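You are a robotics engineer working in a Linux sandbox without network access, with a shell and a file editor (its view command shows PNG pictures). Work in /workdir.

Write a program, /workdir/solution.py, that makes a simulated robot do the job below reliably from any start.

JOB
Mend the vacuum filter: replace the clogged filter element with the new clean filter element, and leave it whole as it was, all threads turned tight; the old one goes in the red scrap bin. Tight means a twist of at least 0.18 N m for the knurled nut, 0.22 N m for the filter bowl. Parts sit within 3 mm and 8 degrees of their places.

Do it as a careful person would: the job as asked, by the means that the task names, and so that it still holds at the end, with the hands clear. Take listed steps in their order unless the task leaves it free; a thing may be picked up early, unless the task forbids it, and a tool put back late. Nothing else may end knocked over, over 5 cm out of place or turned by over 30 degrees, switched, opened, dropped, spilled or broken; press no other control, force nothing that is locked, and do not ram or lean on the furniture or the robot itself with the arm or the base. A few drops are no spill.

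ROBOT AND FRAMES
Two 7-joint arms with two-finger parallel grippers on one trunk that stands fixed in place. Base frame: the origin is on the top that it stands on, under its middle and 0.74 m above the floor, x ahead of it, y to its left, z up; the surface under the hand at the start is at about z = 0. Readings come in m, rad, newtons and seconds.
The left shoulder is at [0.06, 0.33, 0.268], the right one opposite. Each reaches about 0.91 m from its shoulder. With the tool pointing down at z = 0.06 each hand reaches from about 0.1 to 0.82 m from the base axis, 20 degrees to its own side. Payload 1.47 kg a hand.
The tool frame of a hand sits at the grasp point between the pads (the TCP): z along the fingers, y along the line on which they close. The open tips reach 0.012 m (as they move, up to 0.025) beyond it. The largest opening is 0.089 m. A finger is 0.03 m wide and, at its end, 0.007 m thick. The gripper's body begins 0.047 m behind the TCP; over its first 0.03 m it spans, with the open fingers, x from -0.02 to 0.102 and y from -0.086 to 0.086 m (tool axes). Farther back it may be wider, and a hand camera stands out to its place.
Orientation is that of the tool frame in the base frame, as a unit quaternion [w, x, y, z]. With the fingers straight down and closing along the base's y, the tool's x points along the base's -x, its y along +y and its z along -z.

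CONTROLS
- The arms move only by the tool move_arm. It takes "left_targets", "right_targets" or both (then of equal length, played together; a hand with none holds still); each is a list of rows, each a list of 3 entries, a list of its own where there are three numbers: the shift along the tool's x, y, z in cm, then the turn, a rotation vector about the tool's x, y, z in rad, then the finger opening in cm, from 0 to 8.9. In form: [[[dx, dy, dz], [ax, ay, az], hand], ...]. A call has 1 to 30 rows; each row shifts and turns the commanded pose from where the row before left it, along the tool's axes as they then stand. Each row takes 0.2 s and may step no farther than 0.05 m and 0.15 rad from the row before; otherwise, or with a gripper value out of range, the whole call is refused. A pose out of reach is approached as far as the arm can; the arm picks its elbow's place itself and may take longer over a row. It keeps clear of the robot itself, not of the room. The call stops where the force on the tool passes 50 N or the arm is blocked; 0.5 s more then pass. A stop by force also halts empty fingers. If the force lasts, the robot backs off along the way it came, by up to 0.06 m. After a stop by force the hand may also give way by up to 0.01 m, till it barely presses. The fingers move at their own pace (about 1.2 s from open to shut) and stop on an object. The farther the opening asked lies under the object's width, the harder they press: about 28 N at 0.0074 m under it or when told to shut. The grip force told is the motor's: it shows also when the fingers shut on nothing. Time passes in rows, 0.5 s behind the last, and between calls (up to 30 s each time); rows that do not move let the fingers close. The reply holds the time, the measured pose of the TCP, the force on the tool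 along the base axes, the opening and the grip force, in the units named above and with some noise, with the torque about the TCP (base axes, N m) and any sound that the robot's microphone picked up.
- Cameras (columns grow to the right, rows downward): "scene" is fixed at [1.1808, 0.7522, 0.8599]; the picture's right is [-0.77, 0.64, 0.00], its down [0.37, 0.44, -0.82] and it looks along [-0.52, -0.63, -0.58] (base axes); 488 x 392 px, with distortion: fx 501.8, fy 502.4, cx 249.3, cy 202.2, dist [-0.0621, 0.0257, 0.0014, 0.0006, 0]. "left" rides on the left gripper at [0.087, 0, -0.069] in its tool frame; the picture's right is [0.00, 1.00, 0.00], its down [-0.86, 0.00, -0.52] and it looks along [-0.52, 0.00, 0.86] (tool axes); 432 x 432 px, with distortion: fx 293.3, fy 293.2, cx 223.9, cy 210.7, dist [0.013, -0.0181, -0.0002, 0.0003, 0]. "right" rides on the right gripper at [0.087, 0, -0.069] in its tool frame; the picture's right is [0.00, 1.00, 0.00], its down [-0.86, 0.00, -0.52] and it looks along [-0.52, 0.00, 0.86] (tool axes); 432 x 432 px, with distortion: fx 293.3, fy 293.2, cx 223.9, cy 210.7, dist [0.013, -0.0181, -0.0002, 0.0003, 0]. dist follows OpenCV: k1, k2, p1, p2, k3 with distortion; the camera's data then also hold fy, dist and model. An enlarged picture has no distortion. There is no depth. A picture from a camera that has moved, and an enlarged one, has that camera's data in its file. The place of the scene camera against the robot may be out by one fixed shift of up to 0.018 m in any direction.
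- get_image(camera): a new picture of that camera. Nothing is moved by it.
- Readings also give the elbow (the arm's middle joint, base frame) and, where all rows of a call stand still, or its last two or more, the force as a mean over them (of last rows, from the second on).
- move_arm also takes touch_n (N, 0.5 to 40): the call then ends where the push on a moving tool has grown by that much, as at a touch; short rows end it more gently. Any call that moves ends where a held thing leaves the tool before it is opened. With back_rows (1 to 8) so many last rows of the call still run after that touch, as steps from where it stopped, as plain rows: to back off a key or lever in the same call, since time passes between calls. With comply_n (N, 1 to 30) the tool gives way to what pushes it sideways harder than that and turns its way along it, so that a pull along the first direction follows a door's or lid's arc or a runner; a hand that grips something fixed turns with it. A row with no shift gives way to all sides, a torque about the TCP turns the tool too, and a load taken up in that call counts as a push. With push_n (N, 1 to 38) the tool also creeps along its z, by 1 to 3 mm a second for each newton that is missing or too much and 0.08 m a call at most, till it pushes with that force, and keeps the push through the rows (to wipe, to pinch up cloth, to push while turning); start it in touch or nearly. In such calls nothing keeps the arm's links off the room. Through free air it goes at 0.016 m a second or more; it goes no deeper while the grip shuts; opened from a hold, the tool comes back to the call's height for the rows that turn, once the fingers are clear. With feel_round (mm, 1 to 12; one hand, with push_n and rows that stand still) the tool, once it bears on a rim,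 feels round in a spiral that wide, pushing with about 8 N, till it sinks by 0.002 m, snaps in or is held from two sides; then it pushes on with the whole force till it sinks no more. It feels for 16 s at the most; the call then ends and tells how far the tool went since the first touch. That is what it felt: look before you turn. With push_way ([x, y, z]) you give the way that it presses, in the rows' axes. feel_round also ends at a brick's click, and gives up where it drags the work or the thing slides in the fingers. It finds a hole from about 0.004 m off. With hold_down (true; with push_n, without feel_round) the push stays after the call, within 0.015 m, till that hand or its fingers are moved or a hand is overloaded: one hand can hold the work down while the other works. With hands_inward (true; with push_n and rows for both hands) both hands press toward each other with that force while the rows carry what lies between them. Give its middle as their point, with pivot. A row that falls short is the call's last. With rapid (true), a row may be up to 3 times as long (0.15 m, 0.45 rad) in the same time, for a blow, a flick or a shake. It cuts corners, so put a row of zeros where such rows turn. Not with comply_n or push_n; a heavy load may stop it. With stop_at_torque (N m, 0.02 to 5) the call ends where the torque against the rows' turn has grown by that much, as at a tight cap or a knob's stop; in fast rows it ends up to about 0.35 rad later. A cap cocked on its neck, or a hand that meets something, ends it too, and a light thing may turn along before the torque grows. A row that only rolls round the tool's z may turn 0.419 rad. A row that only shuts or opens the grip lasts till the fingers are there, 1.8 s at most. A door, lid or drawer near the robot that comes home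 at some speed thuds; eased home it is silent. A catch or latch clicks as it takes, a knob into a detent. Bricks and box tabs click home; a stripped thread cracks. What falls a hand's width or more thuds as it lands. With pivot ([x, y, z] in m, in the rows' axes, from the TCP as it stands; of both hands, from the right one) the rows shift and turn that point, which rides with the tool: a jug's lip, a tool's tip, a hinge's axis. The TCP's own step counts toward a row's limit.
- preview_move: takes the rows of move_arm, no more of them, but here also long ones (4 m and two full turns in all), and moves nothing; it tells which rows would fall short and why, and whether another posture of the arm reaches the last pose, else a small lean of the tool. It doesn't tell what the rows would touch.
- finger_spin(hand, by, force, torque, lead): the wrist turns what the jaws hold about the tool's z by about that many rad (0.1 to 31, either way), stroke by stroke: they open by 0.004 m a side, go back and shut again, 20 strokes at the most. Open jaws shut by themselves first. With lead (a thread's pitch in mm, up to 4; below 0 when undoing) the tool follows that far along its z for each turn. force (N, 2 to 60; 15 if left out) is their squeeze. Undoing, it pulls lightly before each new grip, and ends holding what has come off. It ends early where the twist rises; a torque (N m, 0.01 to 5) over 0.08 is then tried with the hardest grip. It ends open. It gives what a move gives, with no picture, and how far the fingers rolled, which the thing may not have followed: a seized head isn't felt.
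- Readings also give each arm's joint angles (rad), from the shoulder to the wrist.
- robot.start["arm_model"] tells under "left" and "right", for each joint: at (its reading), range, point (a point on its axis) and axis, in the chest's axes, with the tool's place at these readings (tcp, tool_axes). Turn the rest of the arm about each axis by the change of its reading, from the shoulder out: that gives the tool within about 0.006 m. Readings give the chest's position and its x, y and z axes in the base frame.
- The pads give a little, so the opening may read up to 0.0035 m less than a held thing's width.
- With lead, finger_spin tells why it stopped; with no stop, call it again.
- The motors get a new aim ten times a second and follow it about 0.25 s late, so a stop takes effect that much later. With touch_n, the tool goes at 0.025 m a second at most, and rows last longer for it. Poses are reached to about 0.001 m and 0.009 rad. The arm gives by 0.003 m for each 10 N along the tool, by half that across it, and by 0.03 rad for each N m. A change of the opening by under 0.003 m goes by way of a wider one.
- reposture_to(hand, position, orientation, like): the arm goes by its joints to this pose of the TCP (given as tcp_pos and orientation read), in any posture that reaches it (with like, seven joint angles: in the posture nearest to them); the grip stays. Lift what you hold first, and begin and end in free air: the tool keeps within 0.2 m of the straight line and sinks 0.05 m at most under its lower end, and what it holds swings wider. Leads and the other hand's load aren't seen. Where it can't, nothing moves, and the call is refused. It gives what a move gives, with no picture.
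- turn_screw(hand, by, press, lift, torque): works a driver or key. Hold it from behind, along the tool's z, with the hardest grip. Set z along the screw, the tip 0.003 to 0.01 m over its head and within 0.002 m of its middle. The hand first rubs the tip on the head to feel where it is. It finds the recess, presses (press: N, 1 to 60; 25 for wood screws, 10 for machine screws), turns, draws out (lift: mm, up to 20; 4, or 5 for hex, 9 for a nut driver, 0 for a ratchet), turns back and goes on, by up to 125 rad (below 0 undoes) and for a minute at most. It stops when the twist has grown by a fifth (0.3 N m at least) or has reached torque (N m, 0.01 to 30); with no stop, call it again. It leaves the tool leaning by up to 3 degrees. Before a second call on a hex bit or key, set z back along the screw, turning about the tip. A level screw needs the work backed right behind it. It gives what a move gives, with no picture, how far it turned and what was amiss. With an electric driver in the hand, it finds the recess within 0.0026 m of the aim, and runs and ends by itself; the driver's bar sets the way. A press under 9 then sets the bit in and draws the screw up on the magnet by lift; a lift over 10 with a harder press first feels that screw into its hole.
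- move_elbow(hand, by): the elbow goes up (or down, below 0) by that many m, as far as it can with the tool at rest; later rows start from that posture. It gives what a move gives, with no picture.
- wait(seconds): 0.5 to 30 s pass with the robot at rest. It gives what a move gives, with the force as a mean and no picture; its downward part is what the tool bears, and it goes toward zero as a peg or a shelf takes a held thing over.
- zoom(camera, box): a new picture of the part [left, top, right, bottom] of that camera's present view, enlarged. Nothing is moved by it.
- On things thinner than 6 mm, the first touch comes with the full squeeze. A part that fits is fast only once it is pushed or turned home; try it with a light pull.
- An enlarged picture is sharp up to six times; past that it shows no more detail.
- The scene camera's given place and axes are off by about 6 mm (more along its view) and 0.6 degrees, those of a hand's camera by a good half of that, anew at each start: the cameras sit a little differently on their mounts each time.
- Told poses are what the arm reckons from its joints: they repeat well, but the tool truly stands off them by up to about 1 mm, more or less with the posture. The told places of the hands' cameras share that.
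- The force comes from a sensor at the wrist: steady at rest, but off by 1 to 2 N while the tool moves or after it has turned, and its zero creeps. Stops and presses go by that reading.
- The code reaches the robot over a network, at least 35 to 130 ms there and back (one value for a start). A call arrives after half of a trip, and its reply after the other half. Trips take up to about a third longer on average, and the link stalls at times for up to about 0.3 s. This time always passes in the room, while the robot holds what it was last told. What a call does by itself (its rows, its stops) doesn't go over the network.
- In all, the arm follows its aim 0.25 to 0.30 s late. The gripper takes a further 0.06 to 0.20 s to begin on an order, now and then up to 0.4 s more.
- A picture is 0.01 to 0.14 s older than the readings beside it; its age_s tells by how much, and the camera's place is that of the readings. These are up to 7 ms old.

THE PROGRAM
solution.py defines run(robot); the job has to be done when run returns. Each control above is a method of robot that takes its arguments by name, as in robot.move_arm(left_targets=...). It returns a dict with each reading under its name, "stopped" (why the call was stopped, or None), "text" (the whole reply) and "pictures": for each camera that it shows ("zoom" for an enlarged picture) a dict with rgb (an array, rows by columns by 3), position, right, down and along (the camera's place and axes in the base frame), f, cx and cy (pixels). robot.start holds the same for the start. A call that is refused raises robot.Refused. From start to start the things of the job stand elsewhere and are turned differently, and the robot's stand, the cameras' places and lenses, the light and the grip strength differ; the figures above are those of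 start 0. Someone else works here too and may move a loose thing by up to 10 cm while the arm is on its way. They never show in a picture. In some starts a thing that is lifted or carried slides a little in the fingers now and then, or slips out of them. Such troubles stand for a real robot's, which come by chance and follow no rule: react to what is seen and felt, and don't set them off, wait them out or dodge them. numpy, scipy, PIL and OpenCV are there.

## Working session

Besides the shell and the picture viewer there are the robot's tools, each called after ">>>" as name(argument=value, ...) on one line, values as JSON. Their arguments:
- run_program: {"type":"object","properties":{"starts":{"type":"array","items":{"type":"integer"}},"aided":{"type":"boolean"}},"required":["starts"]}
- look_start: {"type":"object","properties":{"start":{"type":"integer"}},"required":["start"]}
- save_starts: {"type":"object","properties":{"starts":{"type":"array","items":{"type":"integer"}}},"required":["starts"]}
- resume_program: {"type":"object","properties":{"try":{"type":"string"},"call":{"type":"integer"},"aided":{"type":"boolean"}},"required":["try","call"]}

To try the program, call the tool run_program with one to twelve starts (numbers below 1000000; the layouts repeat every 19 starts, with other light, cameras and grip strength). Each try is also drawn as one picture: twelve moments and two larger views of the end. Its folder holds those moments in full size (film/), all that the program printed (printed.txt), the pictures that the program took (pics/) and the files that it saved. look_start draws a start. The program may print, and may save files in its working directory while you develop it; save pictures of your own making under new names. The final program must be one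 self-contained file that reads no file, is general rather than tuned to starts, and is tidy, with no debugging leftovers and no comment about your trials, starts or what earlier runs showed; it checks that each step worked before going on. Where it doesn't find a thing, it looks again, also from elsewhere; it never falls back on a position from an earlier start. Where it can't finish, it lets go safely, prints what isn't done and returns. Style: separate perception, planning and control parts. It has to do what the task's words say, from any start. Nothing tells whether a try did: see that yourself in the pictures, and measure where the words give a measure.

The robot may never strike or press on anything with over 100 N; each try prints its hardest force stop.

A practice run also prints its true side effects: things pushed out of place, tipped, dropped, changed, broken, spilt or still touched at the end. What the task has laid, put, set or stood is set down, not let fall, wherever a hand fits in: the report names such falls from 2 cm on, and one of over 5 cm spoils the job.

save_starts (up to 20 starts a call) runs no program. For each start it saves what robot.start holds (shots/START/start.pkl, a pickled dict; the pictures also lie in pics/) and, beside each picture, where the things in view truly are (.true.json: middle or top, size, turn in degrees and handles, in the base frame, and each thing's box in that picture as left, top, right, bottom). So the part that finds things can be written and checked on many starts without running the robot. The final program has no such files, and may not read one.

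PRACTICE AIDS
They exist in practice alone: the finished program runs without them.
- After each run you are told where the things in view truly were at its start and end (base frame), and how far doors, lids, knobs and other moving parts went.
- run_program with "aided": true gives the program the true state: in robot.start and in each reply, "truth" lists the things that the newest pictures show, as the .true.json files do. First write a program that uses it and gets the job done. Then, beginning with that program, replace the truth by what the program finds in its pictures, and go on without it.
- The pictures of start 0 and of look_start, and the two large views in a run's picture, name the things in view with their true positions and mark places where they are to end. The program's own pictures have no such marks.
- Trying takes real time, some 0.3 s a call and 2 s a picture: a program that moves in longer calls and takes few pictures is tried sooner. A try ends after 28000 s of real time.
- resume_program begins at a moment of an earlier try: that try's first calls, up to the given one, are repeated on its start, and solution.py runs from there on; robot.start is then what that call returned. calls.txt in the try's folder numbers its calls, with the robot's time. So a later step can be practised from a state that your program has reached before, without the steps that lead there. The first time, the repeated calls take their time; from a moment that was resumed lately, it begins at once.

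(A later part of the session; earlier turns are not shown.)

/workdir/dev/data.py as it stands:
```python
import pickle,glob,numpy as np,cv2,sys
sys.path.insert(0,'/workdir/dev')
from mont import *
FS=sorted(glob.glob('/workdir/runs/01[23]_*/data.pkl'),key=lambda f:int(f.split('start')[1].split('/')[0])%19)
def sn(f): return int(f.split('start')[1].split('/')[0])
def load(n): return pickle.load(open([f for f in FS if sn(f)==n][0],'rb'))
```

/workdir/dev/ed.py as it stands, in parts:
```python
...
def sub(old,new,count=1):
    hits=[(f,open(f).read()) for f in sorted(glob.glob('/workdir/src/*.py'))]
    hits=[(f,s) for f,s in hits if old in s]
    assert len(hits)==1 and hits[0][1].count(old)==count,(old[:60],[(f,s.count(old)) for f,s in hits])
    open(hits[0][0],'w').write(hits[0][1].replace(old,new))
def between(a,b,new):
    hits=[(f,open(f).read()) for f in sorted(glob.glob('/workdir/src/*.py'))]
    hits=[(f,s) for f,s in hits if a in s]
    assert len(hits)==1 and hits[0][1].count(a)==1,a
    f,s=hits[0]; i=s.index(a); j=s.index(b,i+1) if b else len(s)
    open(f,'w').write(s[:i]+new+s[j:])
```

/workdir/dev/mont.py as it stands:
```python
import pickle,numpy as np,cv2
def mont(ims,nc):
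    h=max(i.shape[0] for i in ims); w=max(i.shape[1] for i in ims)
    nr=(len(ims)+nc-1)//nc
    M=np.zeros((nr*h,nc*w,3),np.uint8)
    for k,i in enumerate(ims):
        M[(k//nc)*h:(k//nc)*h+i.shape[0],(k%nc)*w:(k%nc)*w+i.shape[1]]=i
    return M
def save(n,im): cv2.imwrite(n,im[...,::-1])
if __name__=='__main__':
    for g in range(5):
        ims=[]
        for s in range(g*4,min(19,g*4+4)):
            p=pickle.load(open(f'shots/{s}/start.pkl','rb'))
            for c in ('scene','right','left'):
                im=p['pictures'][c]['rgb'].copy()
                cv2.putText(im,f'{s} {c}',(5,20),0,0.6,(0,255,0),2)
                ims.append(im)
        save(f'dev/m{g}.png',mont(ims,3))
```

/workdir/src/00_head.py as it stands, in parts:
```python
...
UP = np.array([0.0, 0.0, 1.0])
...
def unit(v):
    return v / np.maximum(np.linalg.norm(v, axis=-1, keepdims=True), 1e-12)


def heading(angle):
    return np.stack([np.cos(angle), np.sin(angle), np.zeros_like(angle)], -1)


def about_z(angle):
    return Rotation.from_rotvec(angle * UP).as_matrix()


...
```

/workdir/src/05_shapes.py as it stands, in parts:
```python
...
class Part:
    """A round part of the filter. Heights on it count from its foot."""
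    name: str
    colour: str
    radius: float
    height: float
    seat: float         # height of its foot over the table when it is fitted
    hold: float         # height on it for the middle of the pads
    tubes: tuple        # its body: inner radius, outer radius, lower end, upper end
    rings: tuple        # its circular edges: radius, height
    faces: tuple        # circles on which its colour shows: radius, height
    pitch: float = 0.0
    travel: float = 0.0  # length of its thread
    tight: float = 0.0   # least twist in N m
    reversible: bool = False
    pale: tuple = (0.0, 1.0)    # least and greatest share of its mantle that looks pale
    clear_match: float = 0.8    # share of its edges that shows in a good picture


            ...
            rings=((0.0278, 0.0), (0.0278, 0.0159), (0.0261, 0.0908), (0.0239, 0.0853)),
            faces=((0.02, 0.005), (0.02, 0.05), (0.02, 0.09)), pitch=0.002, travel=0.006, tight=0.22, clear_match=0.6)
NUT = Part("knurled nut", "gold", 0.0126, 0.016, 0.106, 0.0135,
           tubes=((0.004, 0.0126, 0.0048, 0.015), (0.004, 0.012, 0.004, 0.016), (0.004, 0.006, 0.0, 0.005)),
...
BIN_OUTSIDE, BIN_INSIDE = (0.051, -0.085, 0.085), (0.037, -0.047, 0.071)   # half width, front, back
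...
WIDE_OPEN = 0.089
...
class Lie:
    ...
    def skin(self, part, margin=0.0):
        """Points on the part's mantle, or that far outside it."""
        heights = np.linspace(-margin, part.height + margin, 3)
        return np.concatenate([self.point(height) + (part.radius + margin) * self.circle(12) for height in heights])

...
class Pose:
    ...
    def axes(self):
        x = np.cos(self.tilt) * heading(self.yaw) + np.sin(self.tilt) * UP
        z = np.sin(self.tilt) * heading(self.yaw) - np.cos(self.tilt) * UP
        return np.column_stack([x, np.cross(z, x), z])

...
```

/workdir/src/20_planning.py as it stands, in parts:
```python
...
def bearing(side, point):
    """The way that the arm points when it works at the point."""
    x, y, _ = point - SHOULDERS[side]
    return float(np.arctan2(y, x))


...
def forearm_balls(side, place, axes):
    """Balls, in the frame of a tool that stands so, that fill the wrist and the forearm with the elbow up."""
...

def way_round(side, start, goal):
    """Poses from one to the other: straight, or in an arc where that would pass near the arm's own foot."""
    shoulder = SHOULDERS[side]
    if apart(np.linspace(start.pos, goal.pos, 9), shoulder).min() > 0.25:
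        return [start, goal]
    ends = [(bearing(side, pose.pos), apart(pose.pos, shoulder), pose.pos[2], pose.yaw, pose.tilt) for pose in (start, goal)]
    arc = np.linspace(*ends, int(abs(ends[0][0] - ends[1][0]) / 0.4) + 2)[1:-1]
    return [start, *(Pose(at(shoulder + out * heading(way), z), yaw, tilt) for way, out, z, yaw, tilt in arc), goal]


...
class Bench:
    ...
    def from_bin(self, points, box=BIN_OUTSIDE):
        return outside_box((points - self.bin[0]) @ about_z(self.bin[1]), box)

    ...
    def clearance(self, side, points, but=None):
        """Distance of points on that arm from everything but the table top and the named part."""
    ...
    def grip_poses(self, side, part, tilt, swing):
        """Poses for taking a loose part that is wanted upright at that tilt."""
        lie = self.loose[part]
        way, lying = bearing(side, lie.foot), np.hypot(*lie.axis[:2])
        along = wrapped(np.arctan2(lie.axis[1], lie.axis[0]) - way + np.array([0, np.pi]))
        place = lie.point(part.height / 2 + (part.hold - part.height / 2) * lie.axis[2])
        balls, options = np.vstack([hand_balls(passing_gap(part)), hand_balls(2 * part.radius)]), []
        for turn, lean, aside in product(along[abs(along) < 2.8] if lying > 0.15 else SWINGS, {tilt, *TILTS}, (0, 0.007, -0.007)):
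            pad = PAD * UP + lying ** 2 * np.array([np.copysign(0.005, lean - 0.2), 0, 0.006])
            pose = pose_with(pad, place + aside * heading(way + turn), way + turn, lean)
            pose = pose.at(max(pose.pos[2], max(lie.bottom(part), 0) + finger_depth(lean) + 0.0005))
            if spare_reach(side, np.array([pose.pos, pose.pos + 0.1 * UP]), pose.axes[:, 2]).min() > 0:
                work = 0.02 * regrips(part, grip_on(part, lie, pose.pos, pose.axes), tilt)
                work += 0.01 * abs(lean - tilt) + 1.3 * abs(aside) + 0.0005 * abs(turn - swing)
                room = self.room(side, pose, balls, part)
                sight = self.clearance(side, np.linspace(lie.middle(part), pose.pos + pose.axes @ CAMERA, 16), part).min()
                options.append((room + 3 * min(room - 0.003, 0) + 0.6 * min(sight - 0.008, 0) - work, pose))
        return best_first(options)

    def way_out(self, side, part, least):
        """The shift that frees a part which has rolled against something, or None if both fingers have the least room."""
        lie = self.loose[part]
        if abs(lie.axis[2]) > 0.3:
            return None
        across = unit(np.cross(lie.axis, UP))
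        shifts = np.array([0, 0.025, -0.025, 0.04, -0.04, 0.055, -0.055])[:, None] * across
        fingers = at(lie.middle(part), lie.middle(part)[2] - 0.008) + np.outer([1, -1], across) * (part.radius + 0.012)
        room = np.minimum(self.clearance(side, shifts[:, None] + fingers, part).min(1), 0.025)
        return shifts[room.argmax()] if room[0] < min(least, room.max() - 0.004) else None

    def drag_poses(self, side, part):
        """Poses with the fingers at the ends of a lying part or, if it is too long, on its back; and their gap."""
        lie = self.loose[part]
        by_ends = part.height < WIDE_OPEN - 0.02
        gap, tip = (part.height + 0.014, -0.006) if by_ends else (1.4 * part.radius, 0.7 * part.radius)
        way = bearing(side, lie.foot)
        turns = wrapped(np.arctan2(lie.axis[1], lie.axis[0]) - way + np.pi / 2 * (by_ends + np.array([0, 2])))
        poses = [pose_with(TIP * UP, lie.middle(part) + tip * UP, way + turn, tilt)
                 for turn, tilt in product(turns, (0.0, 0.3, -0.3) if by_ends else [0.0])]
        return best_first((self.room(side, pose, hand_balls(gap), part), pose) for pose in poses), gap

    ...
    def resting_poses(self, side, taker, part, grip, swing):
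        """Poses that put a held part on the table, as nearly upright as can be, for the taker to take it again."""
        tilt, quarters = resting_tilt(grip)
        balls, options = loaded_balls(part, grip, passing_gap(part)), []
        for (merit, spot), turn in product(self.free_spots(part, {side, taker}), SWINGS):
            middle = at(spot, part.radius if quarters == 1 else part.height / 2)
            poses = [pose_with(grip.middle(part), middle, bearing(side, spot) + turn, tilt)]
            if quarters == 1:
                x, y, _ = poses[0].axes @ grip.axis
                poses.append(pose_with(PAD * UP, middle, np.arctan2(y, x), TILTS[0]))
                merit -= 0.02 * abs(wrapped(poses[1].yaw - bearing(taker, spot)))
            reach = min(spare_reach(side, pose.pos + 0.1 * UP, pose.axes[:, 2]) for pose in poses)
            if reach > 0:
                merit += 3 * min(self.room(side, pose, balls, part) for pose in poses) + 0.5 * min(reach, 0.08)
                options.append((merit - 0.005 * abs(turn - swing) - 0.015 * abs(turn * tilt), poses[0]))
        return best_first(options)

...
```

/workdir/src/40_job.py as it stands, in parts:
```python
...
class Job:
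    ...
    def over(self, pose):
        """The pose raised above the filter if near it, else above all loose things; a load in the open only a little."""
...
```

```bash
cd /workdir && cat src/12_fine.py; cat dev/t25.py; cat dev/build.sh; cat dev/wrap.py; cat dev/abuse.py; cat dev/ed.py; ls runs | tail -30
```

```text
def in_sight(part, lie, points, eye):
    """Whether the way from each point to the eye misses the part's own body."""
    rays = (points - lie.foot)[:, None] + np.geomspace(0.0008, 0.04, 14)[:, None] * unit(eye - points)[:, None]
    height = rays @ lie.axis
    radius = np.sqrt(abs((rays ** 2).sum(-1) - height ** 2))
    depths = [np.min([radius - inner, outer - radius, height - low, high - height], 0) for inner, outer, low, high in part.tubes]
    return np.max(depths, (0, 2)) < 0.0002


def part_edges(part, lie, eye):
    """Points on the part's visible edges, and the directions across them as the eye sees them."""
    circle = lie.circle(64)
    along = np.cross(lie.axis, circle)
    points, tangents = [], []
    for radius, height in part.rings:
        every = 1 if radius > 0.455 * part.radius else 2
        points.append(lie.point(height) + radius * circle[::every])
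        tangents.append(along[::every])
    toward = eye - lie.point((eye - lie.foot) @ lie.axis)
    for _, radius, low, high in part.tubes:
        cos = radius / np.linalg.norm(toward)
        heights = np.arange(low + 0.002, high - 0.001, 0.003)[:, None]
        for side in (1, -1) * int(cos < 0.9):
            out = cos * unit(toward) + side * np.sqrt(1 - cos ** 2) * np.cross(lie.axis, unit(toward))
            points.append(lie.point(heights) + radius * out)
            tangents.append(np.tile(lie.axis, (len(heights), 1)))
    points, tangents = np.concatenate(points), np.concatenate(tangents)
    shown = in_sight(part, lie, points, eye)
    return points[shown], unit(np.cross(tangents[shown], points[shown] - eye))


class Edges:
    """The edges in an enlarged view of a part."""

    def __init__(self, view, part, near, blur=0.0005):
        self.view, self.part = view, part
        self.pixel = float(view.project(near)[1]) / view.focal[0]
        rgb = view.rgb.astype(np.float32) / 130
        grey = rgb.mean(-1, keepdims=True)
        tones = grey + 2 * (rgb - grey)
        self.sharp = cv2.GaussianBlur(tones, (0, 0), 1.0)
        soft = cv2.GaussianBlur(tones, (0, 0), max(1.0, blur / self.pixel))
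        pixels = np.stack(np.meshgrid(*map(np.arange, rgb.shape[1::-1])), -1)
        steps = []
        for way in 1.6 * blur / self.pixel * heading(np.arange(8) * np.pi / 8)[:, :2]:
            steps.append(np.linalg.norm(sample(soft, pixels + way) - sample(soft, pixels - way), axis=-1))
        self.contrast = np.array(steps) / (np.array(steps) + 0.2)    # across each of eight directions

    def pixels(self, points, shifts):
        """Flat pixel numbers of the points, a row for each shift."""
        view = self.view
        height, width = view.clear.shape
        lens = np.c_[view.axes[:2].T * view.focal + np.outer(view.axes[2], view.middle + 0.5), view.axes[2]]
        u, v, depth = np.float32((points - view.eye) @ lens).T[:, None] + np.float32(shifts @ lens).T[..., None]
        return np.int32(np.clip(v / depth, 0, height - 1)) * width + np.int32(np.clip(u / depth, 0, width - 1))

    def coloured(self, lie, shifts):
        faces = np.concatenate([lie.point(h) + r * lie.circle(16) for r, h in self.part.faces])
        return self.view.colours[self.part.colour].take(self.pixels(faces, shifts)).mean(1)

    def paleness(self, lie):
        """The pale share of the mantle's side that faces the camera."""
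        out = lie.circle(48)
        out = out[np.argsort(out @ (lie.foot - self.view.eye))[:9]]
        mantle = np.concatenate([lie.point(h) + self.part.radius * out for h in np.linspace(0.2, 0.8, 7) * self.part.height])
        return self.view.shows("pale", mantle).mean()

    def agreement(self, lie, shifts):
        """How well edges and colour agree with the lie, moved by each shift."""
        points, across = part_edges(self.part, lie, self.view.eye)
        du, dv = (self.view.project(points + 1e-4 * across)[0] - self.view.project(points)[0]).T
        layer = np.int32(np.rint(np.arctan2(dv, du) * 8 / np.pi)) % 8 * self.contrast[0].size
        return self.contrast.take(self.pixels(points, shifts) + layer).mean(1) + 0.25 * self.coloured(lie, shifts)

    def nearest(self, points, across, reach):
        """For each point the offset of the likeliest edge within reach, and its strength from 0 to 1."""
        half = int(np.ceil(reach / self.pixel)) + 2
        ticks = np.arange(-half, half + 1) * self.pixel
        along = unit(np.cross(across, points - self.view.eye))
        middle, aside, ahead = self.view.project(np.array([points, points + self.pixel * across, points + 0.0008 * along]))[0]
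        pixels = middle[:, None] + (ticks / self.pixel)[:, None] * (aside - middle)[:, None]
        line = np.mean([sample(self.sharp, pixels + s * (ahead - middle)[:, None]) for s in np.linspace(-1, 1, 5)], 0)
        step = np.linalg.norm(line[:, 2:] - line[:, :-2], axis=-1)
        before, here, after = step[:, :-2], step[:, 1:-1], step[:, 2:]
        crest = here * ((here >= before) & (here > after))
        best = np.arange(len(points)), (crest / (crest + 0.3) * np.exp(-(ticks[2:-2] / reach) ** 2)).argmax(1)
        between = 0.5 * (after - before)[best] / np.maximum((2 * here - before - after)[best], 1e-4)
        strength = crest[best] ** 2 / (crest[best] ** 2 + 0.06 ** 2)
        return ticks[2:-2][best[1]] + np.clip(between, -1, 1) * self.pixel, strength


def sample(image, pixels):
    return cv2.remap(image, np.float32(pixels), None, cv2.INTER_LINEAR, borderMode=cv2.BORDER_REPLICATE)


def search(pictures, lie, shifts):
    """The best agreement of the pictures with the lie, moved by one of the shifts, and the lie moved so."""
    score = np.mean([edges.agreement(lie, shifts) for edges in pictures], 0)
    return score.max(), lie.moved(shifts[score.argmax()])


FIXED, FREE = 1e-5, 1.0


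def refine(pictures, lie, expected, slack, first_reach=0.002, frame=np.eye(3)):
    """A match from 0 to 1, and the lie fitted to the edges.

    slack tells how far it may shift along, then turn about, the frame's axes from the expected lie.
    Of several pictures, each may be a little out of place.
    """
    part, count = pictures[0].part, len(pictures)
    slack = np.r_[slack, [0.001 if count > 1 else FIXED] * 3 * count]
    spring = np.kron(np.eye(2 + count), frame.T) * (0.001 / slack)[:, None]
    errors = np.zeros((count, 3))
    for reach in [*np.geomspace(first_reach, 0.0008, 4 + count), 0.0008, 0.0008]:
        found = []
        for edges, error, own in zip(pictures, errors, np.eye(count)):
            points, across = part_edges(part, lie.moved(error), edges.view.eye)
            found.append((np.hstack([across, np.cross(points - lie.middle(part), across), np.kron(own, across)]),
                          *edges.nearest(points, across, reach)))
        rows, offset, strength = map(np.concatenate, zip(*found))
        back = np.r_[expected.middle(part) - lie.middle(part), np.cross(lie.axis, expected.axis), -errors.ravel()]
        change = np.zeros(len(slack))
        for _ in range(3):
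            weight = np.sqrt(strength / (1 + ((offset - rows @ change) / (0.3 * reach)) ** 2))
            change = np.linalg.lstsq(np.vstack([rows * weight[:, None], spring]),
                                     np.r_[offset * weight, spring @ back], rcond=None)[0]
        lie = lie_about(part, lie.middle(part) + change[:3], Rotation.from_rotvec(change[3:6]).apply(lie.axis))
        errors += change[6:].reshape(count, 3)
    coloured = np.mean([edges.coloured(lie, error[None]) for edges, error in zip(pictures, errors)])
    return np.mean(strength * (abs(offset) < 0.0005)) * min(0.5 + 1.2 * coloured, 1), lie


def fit_near(view, part, guess, reach, unsure=0.0):
    """Match and lie of a part that lies much as guessed, within reach of that place; its height may be unsure."""
    pictures = [Edges(view, part, guess.middle(part))]
    shifts = grid((0, 0), reach, 0.001).reshape(-1, 3)
    if unsure:
        ray = unit(guess.middle(part) - view.eye)
        shifts = np.concatenate([shifts @ view.axes + depth * ray for depth in (-unsure, 0, unsure)])
    slack = [FREE, FREE, max(unsure, FIXED), FIXED, FIXED, 0.05]
    return refine(pictures, search(pictures, guess, shifts)[1], guess, slack)


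def likelier(expected, other):
    """Of two fits the expected one, unless the other matches clearly better."""
    return other if other[0] > expected[0] + 0.05 else expected


def fit_on_stud(view, part, stud, height):
    """Match and lie of a part that sits on the filter, likely with its foot at about that height."""
    guess = Lie(at(stud, height), UP)
    pictures = [Edges(view, part, guess.point(part.height))]
    shifts = np.array(list(product((-0.001, 0, 0.001), (-0.001, 0, 0.001), part.seat - height + np.arange(-0.001, 0.016, 0.0007))))
    play = FIXED if part.pitch else 0.002
    return likelier(*(refine(pictures, start, guess, [play, play, FREE, FIXED, FIXED, FIXED])
                      for start in (guess, search(pictures, guess, shifts)[1])))


def fit_held(view, part, expected, tool_axes):
    """Match and lie of a part between the fingers, where it may have slid or swung."""
    pictures = [Edges(view, part, expected.point(part.height))]
    ticks = np.arange(-0.012, 0.0121, 0.001)
    shifts = np.array([(x, 0, z) for x, z in product(ticks, ticks + 0.005)]) @ tool_axes.T

    def fit(guess, slide, swing):
        return refine(pictures, guess, guess, [slide, 0.001, slide, FIXED, swing, FIXED], frame=tool_axes)

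    straight = likelier(fit(expected, 0.001, FIXED), fit(search(pictures, expected, shifts)[1], 0.003, FIXED))
    swung = [straight]
    for angle in (0.0, -0.15, 0.15, -0.35, 0.35):
        axis = Rotation.from_rotvec(angle * tool_axes[:, 1]).apply(expected.axis)
        match, lie = fit(search(pictures, Lie(expected.point(part.hold) - part.hold * axis, axis), shifts)[1], 0.003, FREE)
        if lie.axis @ expected.axis < np.cos(0.035):
            swung.append((match, lie))
    return likelier(straight, best_of(swung))


def convincing(part, match):
    return match > 0.63 * part.clear_match


def fit_anyhow(views, part, middle, floor):
    """Match and lie of a part near that middle: on a floor of that height on an end or its side, or else anyhow."""
    size = max(part.radius, part.height / 2)
    step = 0.001 + 0.065 * size
    pictures = [Edges(view, part, middle, 0.45 * step) for view in views]
    level = grid((0, 0), 0.012 + 0.2 * part.height, step).reshape(-1, 3)
    spacing = 2.2 * step / size

    def guesses(lean, heights):
        """The best few lies with that lean, on the floor or with the middle at one of the heights."""
        found = []
        for way in np.linspace(0, 2 * np.pi, int(2 * np.pi * np.sin(lean) / spacing) + 1, endpoint=False):
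            lie = lie_about(part, at(middle, 0), np.sin(lean) * heading(way) + np.cos(lean) * UP)
            rises = np.unique(np.maximum([0, *heights], floor - lie.bottom(part)))
            found.append(search(pictures, lie, np.concatenate([level + z * UP for z in rises])))
        return best_first(found)[:3]

    def evidence(fit):
        """Edges found less edges missed: of two lies that match alike, the one that explains more is right."""
        return (fit[0] - 0.63 * part.clear_match) * sum(len(part_edges(part, fit[1], view.eye)[0]) for view in views)

    def best_fit(found, slack):
        return max((refine(pictures, guess, guess, slack, 1.5 * step) for _, guess in found), key=evidence)

    match, lie = best_fit([guess for lean in (0, np.pi / 2, np.pi) for guess in guesses(lean, [])],
                          [FREE, FREE, FIXED, FIXED, FIXED, FREE])
    if match < part.clear_match:
        leans = np.linspace(0, np.pi, 2 * round(np.pi / 2 / spacing) + 1)
        found = [guess for lean in leans[leans < (1.6 if part.reversible else 3.2)]
                 for guess in guesses(lean, middle[2] + np.linspace(-0.014, 0.014, 5))]
        match, lie = likelier((match, lie), best_fit(best_first(found)[:16], [FREE] * 6))
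    return match * (part.pale[0] <= np.mean([edges.paleness(lie) for edges in pictures]) <= part.pale[1]), lie
from sol import *
def wrist_bend(side, pose):
    wrist, *_, elbow = forearm_balls(side, pose.pos, pose.axes)[:, :3] @ pose.axes.T + pose.pos
    return np.cross(unit(wrist - elbow), pose.axes[:, 2]) @ heading(bearing(side, wrist) + np.pi / 2), wrist+(elbow-wrist)/.75
last=None
for run in ('033_start222','034_start216','034_start212','032_start227'):
    for n,(name,k,r) in calls(run).items():
        if name=='move_arm' and not isinstance(r,str) and 'touch_n' in k and len(k.get('left_targets') or k['right_targets'])>2:
            side='left' if 'left_targets' in k else 'right'; p,R=tool(r,side)
            pose=Pose(p,np.arctan2(R[0,1],-R[1,1]),np.arctan2(R[2,0],-R[2,2])); q=np.array(r[side+'_joint angles'])
            if abs(pose.tilt)>0.2 or n%11==0:
                b,e=wrist_bend(side,pose)
                print(run[-3:],n,side[0],f'r {apart(p,SHOULDERS[side]):.2f} z {p[2]:.2f} sw {wrapped(swing_of(side,pose)):.1f} t {pose.tilt:.2f} pred {b:.2f} act {np.sin(q[5])*np.cos(q[4]):.2f}',q[[2,4,5]].round(1),(e-r[side+'_elbow']).round(2))
#!/bin/bash
cd /workdir; cat src/*.py > solution.py; for f in "$@"; do cat dev/$f.py >> solution.py; done; python3 -m py_compile solution.py && wc -l solution.py


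# ---- development logging
import time as _time, traceback as _tb, pickle as _pk
np.set_printoptions(precision=4,suppress=True,linewidth=220)
_log=open('log.txt','w'); _rec=open('rec.pkl','wb')
_QUIET=False
def _p(*a): print(*a,file=_log,flush=True)
def _fmt(x):
    if isinstance(x,Lie): return f'Lie{np.round(x.foot*1e3,1)}{np.round(x.axis,2)}'
    if isinstance(x,Pose): return f'Pose{np.round(x.pos*1e3,1)},{x.yaw:.2f},{x.tilt:.2f}'
    if isinstance(x,Part): return x.name
    if isinstance(x,(list,tuple)): return '['+','.join(_fmt(i) for i in x[:4])+']'
    if isinstance(x,(float,np.floating)): return f'{x:.4f}'
    if isinstance(x,np.ndarray): return str(x) if x.size<7 else 'arr'
    return str(x) if isinstance(x,(str,int,bool,np.bool_,type(None))) else '.'
def _trace(owner,name,enter=False):
    f=owner[name] if isinstance(owner,dict) else getattr(owner,name)
    def g(*a,**k):
        if enter and name!='reachable': _p('>>',name,_fmt(a[1:]))
        t=_time.process_time()
        try: r=f(*a,**k)
        except Exception as e:
            if not hasattr(e,'_s'): _p('!!',name,repr(e)); e._s=1; _QUIET and 'slipped' in str(e) or print('!!',name,e)
            raise
        if not enter or r is not None: _p('  =',name,_fmt(a[1][:1] if name=='reachable' else a[1:2]),_fmt(r),f'{_time.process_time()-t:.1f}s')
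        if name=='take': _p('  = grip',_fmt(a[0].grip))
        if name=='calibrate': _p('  = stud',a[0].bench.stud,a[0].arm.eye_shift)
        return r
    if isinstance(owner,dict): owner[name]=g
    else: setattr(owner,name,g)
for _n in list(globals()):
    if _n.startswith('fit_') or _n in('find_filter','find_bin'): _trace(globals(),_n)
for _n in('suspects',): _trace(Bench,_n)
_trace(Arm,'take',True)
for _n,_f in list(vars(Job).items()):
    if callable(_f) and _n not in('__init__','steps','way_to','over','grip_pose','middle_yaw','see_fitted','see_held','see_loose','withdraw','look_round','look_over','turn_round','look_about','approach','travel','let_go','attempt','choose_arm','use','regrip'): _trace(Job,_n,True)
class _Proxy:
    def __init__(s,r): s._r=r; s.Refused=r.Refused; s.start={k:v for k,v in r.start.items() if k!='truth'}; s._n=0; s._T={}
    def __getattr__(s,name):
        def f(**k):
            s._n+=1
            try: r=getattr(s._r,name)(**k)
            except s.Refused as e: _pk.dump((s._n,name,k,str(e)),_rec); _p('   ',s._n,name,'REFUSED',e); raise
            _pk.dump((s._n,name,k,r),_rec); _rec.flush()
            side=k.get('hand') or ('left' if 'left_targets' in k else 'right')
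            o={a:b for a,b in k.items() if 'targets' not in a}
            if name=='preview_move':
                if 'every row is in reach' not in r: _p('   ',s._n,'preview',r['text'][:200].replace('\n',' '))
            elif side+'_tcp_pos' in r:
                g=lambda n:r[side+'_'+n]
                ex={a[:14]:(b[:150] if isinstance(b,str) else b) for a,b in r.items() if not a.startswith(('left','right','chest','stopped in')) and a not in('text','pictures','truth','time_s') and b is not None}
                if 'stopped' in ex: ex['stopped']=ex['stopped'].replace('stopped in row ','').split('; the commanded')[0].replace('the force on the tool changed by as much as was asked','touch').replace('the torque grew by the amount asked','torque')
                _p('   ',s._n,r['time_s'],side[0],name[:11],len(k.get(side+'_targets',[])),o or '',np.round(np.array(g('tcp_pos'))*1e3,1),'F',g('wrist_force'),'Tz',g('torque')[2],'gap',g('finger_gap'),g('finger_force'),'q',np.round(g('joint angles'),1),'el',round(float((np.array(g('elbow'))-SHOULDERS[side])@heading(bearing(side,np.array(g('tcp_pos')))+np.pi/2)),2),ex or '')
            else: _p('   ',s._n,name,o)
            for t in r.get('truth',[]):
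                if 'centre' in t:
                    v=(t['centre'],t['tilt'])
                    if s._T.get(t['name'])!=v: _p('        T',t['name'],t['centre'],'tilt',t['tilt'],'yaw',t['yaw'],t['foot_top_z'])
                    s._T[t['name']]=v
            return {a:b for a,b in r.items() if a!='truth'}
        return f
_run=run
def run(robot):
    _pk.dump((0,'start',{},robot.start),_rec)
    try: _run(_Proxy(robot))
    except Exception:
        _p(_tb.format_exc()); print(_tb.format_exc()[-100:])


# ---- development: injected drops
_rng=np.random.default_rng(); _drops={}; _PDROP=0.8; _MAXDROP=1; _PARTS=(BOWL,NUT,CAP,NEW,OLD); _step=[0]; _due=[None]; _live=[False]
_move=Arm.move; _rows=Arm.rows; _take=Arm.take
def _tk(s,part,lie):
    if not s.part:
        _due[0]=_rng.uniform(0.03,0.3) if part in _PARTS and _drops.get((_step[0],part),0)<_MAXDROP and _rng.random()<_PDROP else None
    _take(s,part,lie)
def _mv(s,*goals,**k):
    _live[0]=True
    try: return _move(s,*goals,**k)
    finally: _live[0]=False
def _rw(s,poses,gap):
    rows=_rows(s,poses,gap)
    if _live[0] and s.part and _due[0] is not None:
        for k,r in enumerate(rows):
            _due[0]-=np.linalg.norm(r[0])/100
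            if _due[0]<0:
                _due[0]=None; k=max(k-2,0); key=(_step[0],s.part); _drops[key]=_drops.get(key,0)+1
                rows+= [[[0,0,0],[0,0,0],rows[-1][2]] for _ in range(min(30-len(rows),max(0,k+8-len(rows))))]
                for r in rows[k:k+5]: r[2]=round(200*s.part.radius+0.5,2)
                _p('!! INJECT',s.part.name,k,len(rows)); break
    return rows
Arm.move=_mv; Arm.rows=_rw; Arm.take=_tk
_att=Job.attempt
def _attempt(s,step): _step[0]+=1; return _att(s,step)
Job.attempt=_attempt
_TN={BOWL:'filter bowl',NUT:'knurled nut',CAP:'baffle cap',NEW:'clean filter element',OLD:'clogged filter element'}
_sus=Bench.suspects; _px=[None]; _ds=open('ds.pkl','wb'); _loc=Job.locate; _nf=[0]
def _suspects(s,views,part,tried=()):
    r=_sus(s,views,part,tried); T=_px[0] and _px[0]._T.get(_TN[part])
    if T:
        e=[int(1e3*apart(p,np.array(T[0]))) for p in r]; _p('## suspects',part.name,T,e)
        _pk.dump(('wide',part.name,T,[{k:v for k,v in vars(w).items() if k!='colours'} for w in views],s.lost[part],s.stud),_ds); _ds.flush()
        if T[0][2]<-0.1: raise RuntimeError('on the floor')
    return r
def _locate(s,*a):
    try: return _loc(s,*a)
    except Trouble as t:
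        if 'not to be found' in str(t): raise RuntimeError('not found') from None
        raise
_fa=fit_anyhow
def fit_anyhow(views,part,middle,floor):
    m,lie=_fa(views,part,middle,floor); T=_px[0]._T.get(_TN[part])
    if T:
        _pk.dump(('zoom',part.name,T,[{k:v for k,v in vars(w).items() if k!='colours'} for w in views],middle,floor),_ds); _ds.flush()
        _p(f'## fit {part.name} {m:.2f} err {np.round((lie.middle(part)-T[0])*1e3)} tilt {np.degrees(np.arccos(np.clip(lie.axis[2],-1,1))):.0f} true {T[1]}')
    return m,lie
_ini=Job.__init__
def _init(s,robot): _px[0]=robot; _ini(s,robot)
Job.__init__=_init; Bench.suspects=_suspects; Job.locate=_locate; TRIES=6; _QUIET=True
import glob
def sub(old,new,count=1):
    hits=[(f,open(f).read()) for f in sorted(glob.glob('/workdir/src/*.py'))]
    hits=[(f,s) for f,s in hits if old in s]
    assert len(hits)==1 and hits[0][1].count(old)==count,(old[:60],[(f,s.count(old)) for f,s in hits])
    open(hits[0][0],'w').write(hits[0][1].replace(old,new))
def between(a,b,new):
    hits=[(f,open(f).read()) for f in sorted(glob.glob('/workdir/src/*.py'))]
    hits=[(f,s) for f,s in hits if a in s]
    assert len(hits)==1 and hits[0][1].count(a)==1,a
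    f,s=hits[0]; i=s.index(a); j=s.index(b,i+1) if b else len(s)
    open(f,'w').write(s[:i]+new+s[j:])
027_start208
028_start196
029_start196
030_start209
030_start213
030_start215
030_start217
031_start217
032_start212
032_start216
032_start219
032_start221
032_start222
032_start223
032_start224
032_start225
032_start226
032_start227
033_start212
033_start213
033_start217
033_start219
033_start221
033_start222
034_start212
034_start213
034_start216
034_start219
034_start221
034_start222
```

```bash
cd /workdir && grep -n -E "^(!!|>>|##)|  = (fit_anyhow|reachable|stud|find_bin)" runs/034_start222/log.txt | cut -c1-190 | sed -n '1,400p' | grep -n -A60 "drag" | head -110; cat dev/sol.py; cat dev/t21.py | head -40
```

```text
95:407:>> drag [clogged element,[ 0.0326  0.0231 -0.    ]]
96-408:  = reachable [[0.0124,Pose[649.8  24.7  34.9],0.62,0.30]] [0.0124,Pose[649.8  24.7  34.9],0.62,0.30] 0.1s
97-420:>> look_again [clogged element,[0.6882 0.0515 0.017 ]]
98-421:>> locate [clogged element,[[0.6882 0.0515 0.017 ]]]
99-422:>> examine [clogged element,[0.6882 0.0515 0.017 ]]
100-430:  = fit_anyhow [clogged element] [0.8929,Lie[688.9  18.4  15.5][-0.58  0.81  0.  ]] 3.0s
101-431:## fit clogged element 0.89 err [ 1.  1. -1.] tilt 90 true 90
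102-433:  = reachable [[-0.1194,Pose[664.   53.4  29.6],2.19,-0.60]] [-0.1194,Pose[664.   53.4  29.6],2.19,-0.60] 0.2s
103-434:  = reachable [[-0.1194,Pose[664.   53.4  29.6],2.19,-0.60]] [-0.1194,Pose[664.   53.4  29.6],2.19,-0.60] 0.2s
104-443:!! pick_up Trouble('the fingers do not get round the clogged element')
105-446:>> scrap []
106-447:  = reachable [[0.0135,Pose[738.1  48.8  60.6],-2.77,-0.25]] [0.0135,Pose[738.1  48.8  60.6],-2.77,-0.25] 0.3s
107-448:>> fetch [clogged element,left,-0.2500]
108-449:>> pick_up [clogged element,left,-0.2500]
109-450:  = reachable [[-0.0078,Pose[667.1  35.   33.5],0.62,0.30]] [-0.0078,Pose[667.1  35.   33.5],0.62,0.30] 0.1s
110:451:>> drag [clogged element,[ 0.0204  0.0145 -0.    ]]
111-452:  = reachable [[-0.0078,Pose[667.1  35.   33.5],0.62,0.30]] [-0.0078,Pose[667.1  35.   33.5],0.62,0.30] 0.1s
112-466:>> look_again [clogged element,[0.6923 0.055  0.0156]]
113-467:>> locate [clogged element,[[0.6923 0.055  0.0156]]]
114-468:>> examine [clogged element,[0.6923 0.055  0.0156]]
115-476:  = fit_anyhow [clogged element] [0.8231,Lie[710.4  32.   15.1][-0.58  0.81  0.01]] 3.8s
116-477:## fit clogged element 0.82 err [ 0.  1. -2.] tilt 90 true 90
117-479:  = reachable [[-0.0615,Pose[691.1  58.8  34.3],2.19,0.00]] [-0.0615,Pose[691.1  58.8  34.3],2.19,0.00] 0.1s
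118-480:  = reachable [[-0.0615,Pose[691.1  58.8  34.3],2.19,0.00]] [-0.0615,Pose[691.1  58.8  34.3],2.19,0.00] 0.2s
119-491:!! pick_up Trouble('the fingers do not get round the clogged element')
120-494:>> scrap []
121-495:  = reachable [[0.0135,Pose[738.1  48.8  60.6],-2.77,-0.25]] [0.0135,Pose[738.1  48.8  60.6],-2.77,-0.25] 0.1s
122-496:>> fetch [clogged element,left,-0.2500]
123-497:>> pick_up [clogged element,left,-0.2500]
124-498:  = reachable [[-0.0645,Pose[695.9  48.6  34.3],-0.95,0.00]] [-0.0645,Pose[695.9  48.6  34.3],-0.95,0.00] 0.1s
125-499:  = reachable [[-0.0645,Pose[695.9  48.6  34.3],-0.95,0.00]] [-0.0645,Pose[695.9  48.6  34.3],-0.95,0.00] 0.1s
126-509:!! pick_up Trouble('the fingers do not get round the clogged element')
127-512:>> scrap []
128-513:  = reachable [[0.0135,Pose[738.1  48.8  60.6],-2.77,-0.25]] [0.0135,Pose[738.1  48.8  60.6],-2.77,-0.25] 0.1s
129-514:>> fetch [clogged element,left,-0.2500]
130-515:>> pick_up [clogged element,left,-0.2500]
131-516:  = reachable [[-0.0589,Pose[694.   50.7  34.3],-0.95,0.00]] [-0.0858,Pose[687.7  59.4  30.2],2.19,-0.45] 0.1s
132-517:  = reachable [[-0.0858,Pose[687.7  59.4  30.2],2.19,-0.45]] [-0.0858,Pose[687.7  59.4  30.2],2.19,-0.45] 0.1s
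133-528:!! pick_up Trouble('the fingers do not get round the clogged element')
134-531:>> scrap []
135-532:  = reachable [[0.0135,Pose[738.1  48.8  60.6],-2.77,-0.25]] [0.0135,Pose[738.1  48.8  60.6],-2.77,-0.25] 0.2s
136-533:>> fetch [clogged element,left,-0.2500]
137-534:>> pick_up [clogged element,left,-0.2500]
138-535:  = reachable [[-0.0648,Pose[696.3  47.8  34.3],-0.95,0.00]] [-0.1111,Pose[683.7  65.2  32.5],-0.95,0.25] 0.2s
139-536:  = reachable [[-0.1111,Pose[683.7  65.2  32.5],-0.95,0.25]] [-0.1111,Pose[683.7  65.2  32.5],-0.95,0.25] 0.1s
140-547:!! pick_up Trouble('the fingers do not get round the clogged element')
141-548:>> give_up []
142-550:>> stand_clear []
import os; os.environ["OMP_NUM_THREADS"]=os.environ["OPENBLAS_NUM_THREADS"]="1"
import sys,types,glob,pickle,time,numpy as np,cv2
sys.path.insert(0,'/workdir/dev')
from mont import mont,save
from state import records
S=types.ModuleType('sol_'); sys.modules['sol_']=S
exec(compile(''.join(open(f).read() for f in sorted(glob.glob('/workdir/src/*.py'))),'/workdir/solution.py','exec'),S.__dict__)
globals().update({k:v for k,v in S.__dict__.items() if not k.startswith('__')})
np.set_printoptions(precision=3,suppress=True,linewidth=200)
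NAMES={'filter bowl':BOWL,'knurled nut':NUT,'baffle cap':CAP,'clean filter element':NEW,'clogged filter element':OLD}
def tool(r,side): return np.array(r[side+'_tcp_pos']),Rotation.from_quat(np.roll(r[side+'_orientation'],-1)).as_matrix()
def draw(view,part,lies,size=400,text=''):
    k=size/view.rgb.shape[0]; im=cv2.resize(view.rgb,None,fx=k,fy=k,interpolation=cv2.INTER_AREA if k<1 else cv2.INTER_CUBIC)
    for lie,col in zip(lies,((0,255,0),(255,0,255),(255,255,0))):
        for u,v in (view.project(part_edges(part,lie,view.eye)[0])[0]+.5)*k-.5: cv2.circle(im,(int(round(u)),int(round(v))),0,col,-1)
    cv2.putText(im,text,(2,12),0,.45,(0,255,0)); return im
def calls(run): return {n:(name,k,r) for n,name,k,r in records(glob.glob(f'/workdir/runs/*{run}')[-1].split('/')[-1])}
def zoomview(C,n,shift=0.0): return View(C[n][2]['pictures']['zoom'],shift)
def asview(d): v=object.__new__(View); v.__dict__.update(d); return v
def dataset(kind):
    out=[]
    for f in sorted(glob.glob('/workdir/runs/*/ds.pkl')):
        with open(f,'rb') as h:
            try:
                while True:
                    x=pickle.load(h)
                    if x[0]==kind: out.append((f.split('/')[-2],{p.name:p for p in NAMES.values()}[x[1]],x[2],[asview(d) for d in x[3]],*x[4:]))
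            except EOFError: pass
    return out
import re,os
def nums(s): return np.array([float(x) for x in re.findall(r'-?\d+\.?\d*(?:e-?\d+)?',s)])
def exams(pattern):
    """(run, call, part, views, middle, logged match, logged lie) of each examine in the runs."""
    out=[]
    for d in sorted(glob.glob(f'/workdir/runs/{pattern}')):
        if not os.path.exists(d+'/exams.pkl'):
            res=[]; shift=None; z=[]; C=None
            for l in open(d+'/log.txt'):
                if '= stud' in l: shift=nums(l)[3:]
                elif l.startswith('>> examine'): name=l.split('[')[1].split(',')[0]; mid=nums(l); z=[]
                elif ' zoom ' in l: z.append(int(l.split()[0]))
                elif '= fit_anyhow' in l and shift is not None:
                    C=C or calls(d.split('/')[-1]); vs=[]
                    for n in z:
                        cam=C[n][1]['camera']; m=n-1
                        while isinstance(C[m][2],str) or cam+'_tcp_pos' not in C[m][2]: m-=1
                        vs.append((C[n][2]['pictures']['zoom'],tool(C[m][2],cam)[1]@shift))
                    res.append((z[0],name,vs,mid,nums(l)))
            pickle.dump(res,open(d+'/exams.pkl','wb'))
        for n,name,vs,mid,x in pickle.load(open(d+'/exams.pkl','rb')):
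            out.append((d.split('/')[-1],n,{p.name:p for p in NAMES.values()}[name],[View(*v) for v in vs],mid,x[0],Lie(x[1:4]/1e3,unit(x[4:7]))))
    return out
def revive(x):
    if isinstance(x,list): return [revive(i) for i in x]
    if not isinstance(x,tuple): return x
    if x[0]=='@part': return {p.name:p for p in NAMES.values()}[x[1]]
    if x[0]=='@tuple': return tuple(revive(i) for i in x[1])
    o=object.__new__(getattr(S,x[1])); o.__dict__.update({k:revive(v) for k,v in x[3].items()}); return o
def fits(pattern):
    return [(f.split('/')[-2],n,name,revive(a),revive(r)) for f in sorted(glob.glob(f'/workdir/runs/{pattern}/fits.pkl')) for n,name,a,r in pickle.load(open(f,'rb'))]
def crop(v,p,lie,size=400,text=''):
    c,d=v.project(lie.middle(p)); h=(np.hypot(p.radius,p.height/2)+.002)*v.focal[0]/d; k=size/(2*h)
    im=cv2.warpAffine(v.rgb,np.array([[k,0,size/2-k*c[0]],[0,k,size/2-k*c[1]]]),(size,size),flags=cv2.INTER_CUBIC)
    for u,w in (v.project(part_edges(p,lie,v.eye)[0])[0]-c)*k+size/2: cv2.circle(im,(int(round(u)),int(round(w))),1,(255,0,0),-1)
    cv2.putText(im,text,(2,12),0,.45,(0,255,0)); return im
from data import FS,sn
from sol import *
def V(x): return View(x['pic'],0,finger_corners(float(x['gap']))@x['R'].T+x['p'])
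def load(f):
    d=pickle.load(open(f,'rb')); D=d['D']
    T={t['name']:t for x in D[::-1] for t in x['truth'] if 'centre' in t}
    vs=[V(D[i]) for i in (0,2,4,5,7,9,10,11,13)]
    return T,vs,d
def one(f):
    T,vs,d=load(f)
    F=at(T['filter bowl']['centre'],0); b=Bench(vs,F)
    im=np.dstack([b.bare*150+50*(b.inland>0)]*3).astype(np.uint8)
    L=T['leaflet']; loc=(b.cells-at(L['centre'],0))@about_z(np.radians(L['yaw']))
    o=outside_box(loc,(L['size'][0]/2,-L['size'][1]/2,L['size'][1]/2))
    im[abs(o)<0.003]=(255,0,0); im[apart(b.cells,F)<0.015]=(0,0,255); im[(abs(o)<0.003)&(loc[...,1]<-0.09)]=(0,255,0)
    im=im[::-1,::-1][:240].copy(); cv2.putText(im,f"{sn(f)%19} {L['size']}",(2,12),0,.4,(0,255,0))
    return im
if __name__=='__main__':
    from multiprocessing import Pool
    save('m.png',mont(Pool(2).map(one,FS),5))
```

```bash
cd /workdir && cp -r src dev/src_v4 && cd dev && cat > e40.py <<'EOF'
from ed import *
sub('''def way_round(side, start, goal):''','''def strain(side, pose):
    """0 if the wrist is well bent down in that pose, 1 or more if it is so straight that the forearm may roll over."""
    wrist, *_, elbow = forearm_balls(side, pose.pos, pose.axes)[:, :3] @ pose.axes.T + pose.pos
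    bend = np.cross(unit(wrist - elbow), pose.axes[:, 2]) @ heading(bearing(side, wrist) + np.pi / 2)
    return max(0.4 - bend, 0) / 0.3


def way_round(side, start, goal):''')
sub('''work += 0.01 * abs(lean - tilt) + 1.3 * abs(aside) + 0.0005 * abs(turn - swing)''','''work += 0.01 * abs(lean - tilt) + 1.3 * abs(aside) + 0.0005 * abs(turn - swing) + 0.03 * strain(side, pose)''')
sub('''merit - 0.005 * abs(turn - swing) - 0.015 * abs(turn * tilt), poses[0]''','''merit - 0.005 * abs(turn - swing) - 0.045 * strain(side, poses[0]), poses[0]''')
between('''    def way_out(self''','''    def drag_poses''','''    def way_out(self, side, part, least):
        """The shift that frees a part which has rolled against something, or None if both fingers have the least room."""
        lie = self.loose[part]
        if abs(lie.axis[2]) > 0.3:
            return None
        middle, across = lie.middle(part), unit(np.cross(lie.axis, UP))
        ways = [about_z(angle) @ across for angle in np.arange(0, 6, np.pi / 4 if part.short else np.pi)]
        shifts = np.arange(0, 0.1, 0.012)[:, None, None] * ways
        fingers = shifts[..., None, :] + middle - 0.008 * UP + np.outer([1, -1], across) * (part.radius + 0.012)
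        room = self.clearance(side, fingers, part)
        if self.from_bin(middle, BIN_INSIDE) > 0:
            room = np.minimum(room, self.from_bin(fingers))
        room = np.minimum(room.min(-1), 0.025) - 0.03 * np.linalg.norm(shifts, axis=-1)
        passage = np.minimum(self.clearance(side, shifts[..., None, :] + lie.skin(part), part), 0).mean(-1)
        room[np.minimum.accumulate(passage) < passage[0] - 0.0002] = -1
        return shifts.reshape(-1, 3)[room.argmax()] if room[0, 0] < min(least, room.max() - 0.004) else None

''')
sub('''        by_ends = part.height < WIDE_OPEN - 0.02
        gap, tip = (part.height + 0.014, -0.006) if by_ends else''','''        gap, tip = (part.height + 0.014, -0.006) if part.short else''')
sub('''(by_ends + np.array([0, 2]))''','''(part.short + np.array([0, 2]))''')
sub('''if by_ends else [0.0])''','''if part.short else [0.0])''')
sub('''    reversible: bool = False
''','''    reversible: bool = False
    short: bool = True   # whether the fingers can span its length
''')
sub('''pitch=0.002, travel=0.006, tight=0.22, clear_match=0.6)''','''
            pitch=0.002, travel=0.006, tight=0.22, short=False, clear_match=0.6)''')
sub('''(0.02, 0.09)), 
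''','''(0.02, 0.09)),
''')
EOF
python3 e40.py; grep -n "BOWL = " -A5 ../src/05_shapes.py; grep -n "REFUSED" -B12 -A3 ../runs/034_start212/log.txt | cut -c1-260 | head -70
```

```text
25:BOWL = Part("filter bowl", "drab", 0.0278, 0.092, 0.042, 0.07,
26-            tubes=((0.025, 0.0278, 0.0, 0.0159), (0.0275, 0.0275, 0.016, 0.09), (0.0245, 0.0245, 0.016, 0.085)),
27-            rings=((0.0278, 0.0), (0.0278, 0.0159), (0.0261, 0.0908), (0.0239, 0.0853)),
28-            faces=((0.02, 0.005), (0.02, 0.05), (0.02, 0.09)),
29-            pitch=0.002, travel=0.006, tight=0.22, short=False, clear_match=0.6)
30-NUT = Part("knurled nut", "gold", 0.0126, 0.016, 0.106, 0.0135,
853-  = fit_near [knurled nut] [0.9351,Lie[175.7 103.8  16. ][ 0. -0. -1.]] 0.2s
854-    475 769.6 r move_arm 1 {'touch_n': 4} [176.2  92.4  26.4] F [-0.1, -0.6, -0.5] Tz -0.02 gap 0.0445 0.0 q [ 1.6  0.3 -0.4  2.7  2.6  0.8 -2.9] el 0.02 
855-    476 771.0 r move_arm 1  [176.   93.2  26.4] F [-0.2, 0.0, 0.1] Tz 0.01 gap 0.0258 25.7 q [ 1.6  0.3 -0.4  2.7  2.6  0.8 -2.9] el 0.02 
856->> lift [knurled nut,Lie[175.7 103.8  16. ][ 0. -0. -1.]]
857->> take [knurled nut,Lie[175.7 103.8  16. ][ 0. -0. -1.]]
858-  = grip Lie[-2.6  0.  14.6][-0.82  0.    0.57]
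859-    477 772.0 r move_arm 2 {'touch_n': 12} [175.9  92.4  34.4] F [-0.1, -0.1, -0.6] Tz -0.01 gap 0.0258 25.8 q [ 1.6  0.2 -0.4  2.7  2.6  0.8 -2.9] el 0.01 
860-        T knurled nut [0.175, 0.105, 0.016] tilt 180 yaw 147.0 [0.008, 0.024]
861-    478 772.9 r move_arm 1  [175.8  92.3  42.7] F [0.0, 0.1, -0.8] Tz -0.01 gap 0.0258 26.2 q [ 1.6  0.2 -0.4  2.7  2.6  0.7 -2.9] el 0.01 
862-        T knurled nut [0.175, 0.105, 0.024] tilt 180 yaw 147.0 [0.016, 0.032]
863-    480 775.8 r move_arm 10  [176.2  92.9 289.1] F [-0.2, 0.1, -0.5] Tz -0.02 gap 0.0258 25.9 q [ 2.4 -0.8 -0.8  2.5  1.9 -0.5 -2.3] el -0.18 
864-        T knurled nut [0.176, 0.105, 0.271] tilt 180 yaw 147.0 [0.263, 0.279]
865:    481 reposture_to REFUSED it found no way there; nothing moved
866-!! lift Refused('it found no way there; nothing moved')
867:    483 reposture_to REFUSED it found no way there; nothing moved
868:    485 reposture_to REFUSED it found no way there; nothing moved
869:    487 reposture_to REFUSED it found no way there; nothing moved
870->> give_up []
871:    489 reposture_to REFUSED it found no way there; nothing moved
872-    490 783.6 r move_arm 30 {'touch_n': 3} [176.1  91.7 139.8] F [-0.1, -0.1, -0.4] Tz -0.02 gap 0.0258 26.1 q [ 1.5 -0.2 -0.3  2.7  2.4  0.4 -2.7] el -0.01 
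873-        T knurled nut [0.175, 0.104, 0.121] tilt 180 yaw 147.0 [0.113, 0.129]
874-    491 789.3 r move_arm 28 {'touch_n': 3} [176.   92.2  26.5] F [0.0, -0.5, 0.5] Tz -0.01 gap 0.0255 26.4 q [ 1.6  0.3 -0.4  2.7  2.6  0.8 -2.9] el 0.01 {'stopped': '25 (right hand): touch'}
```

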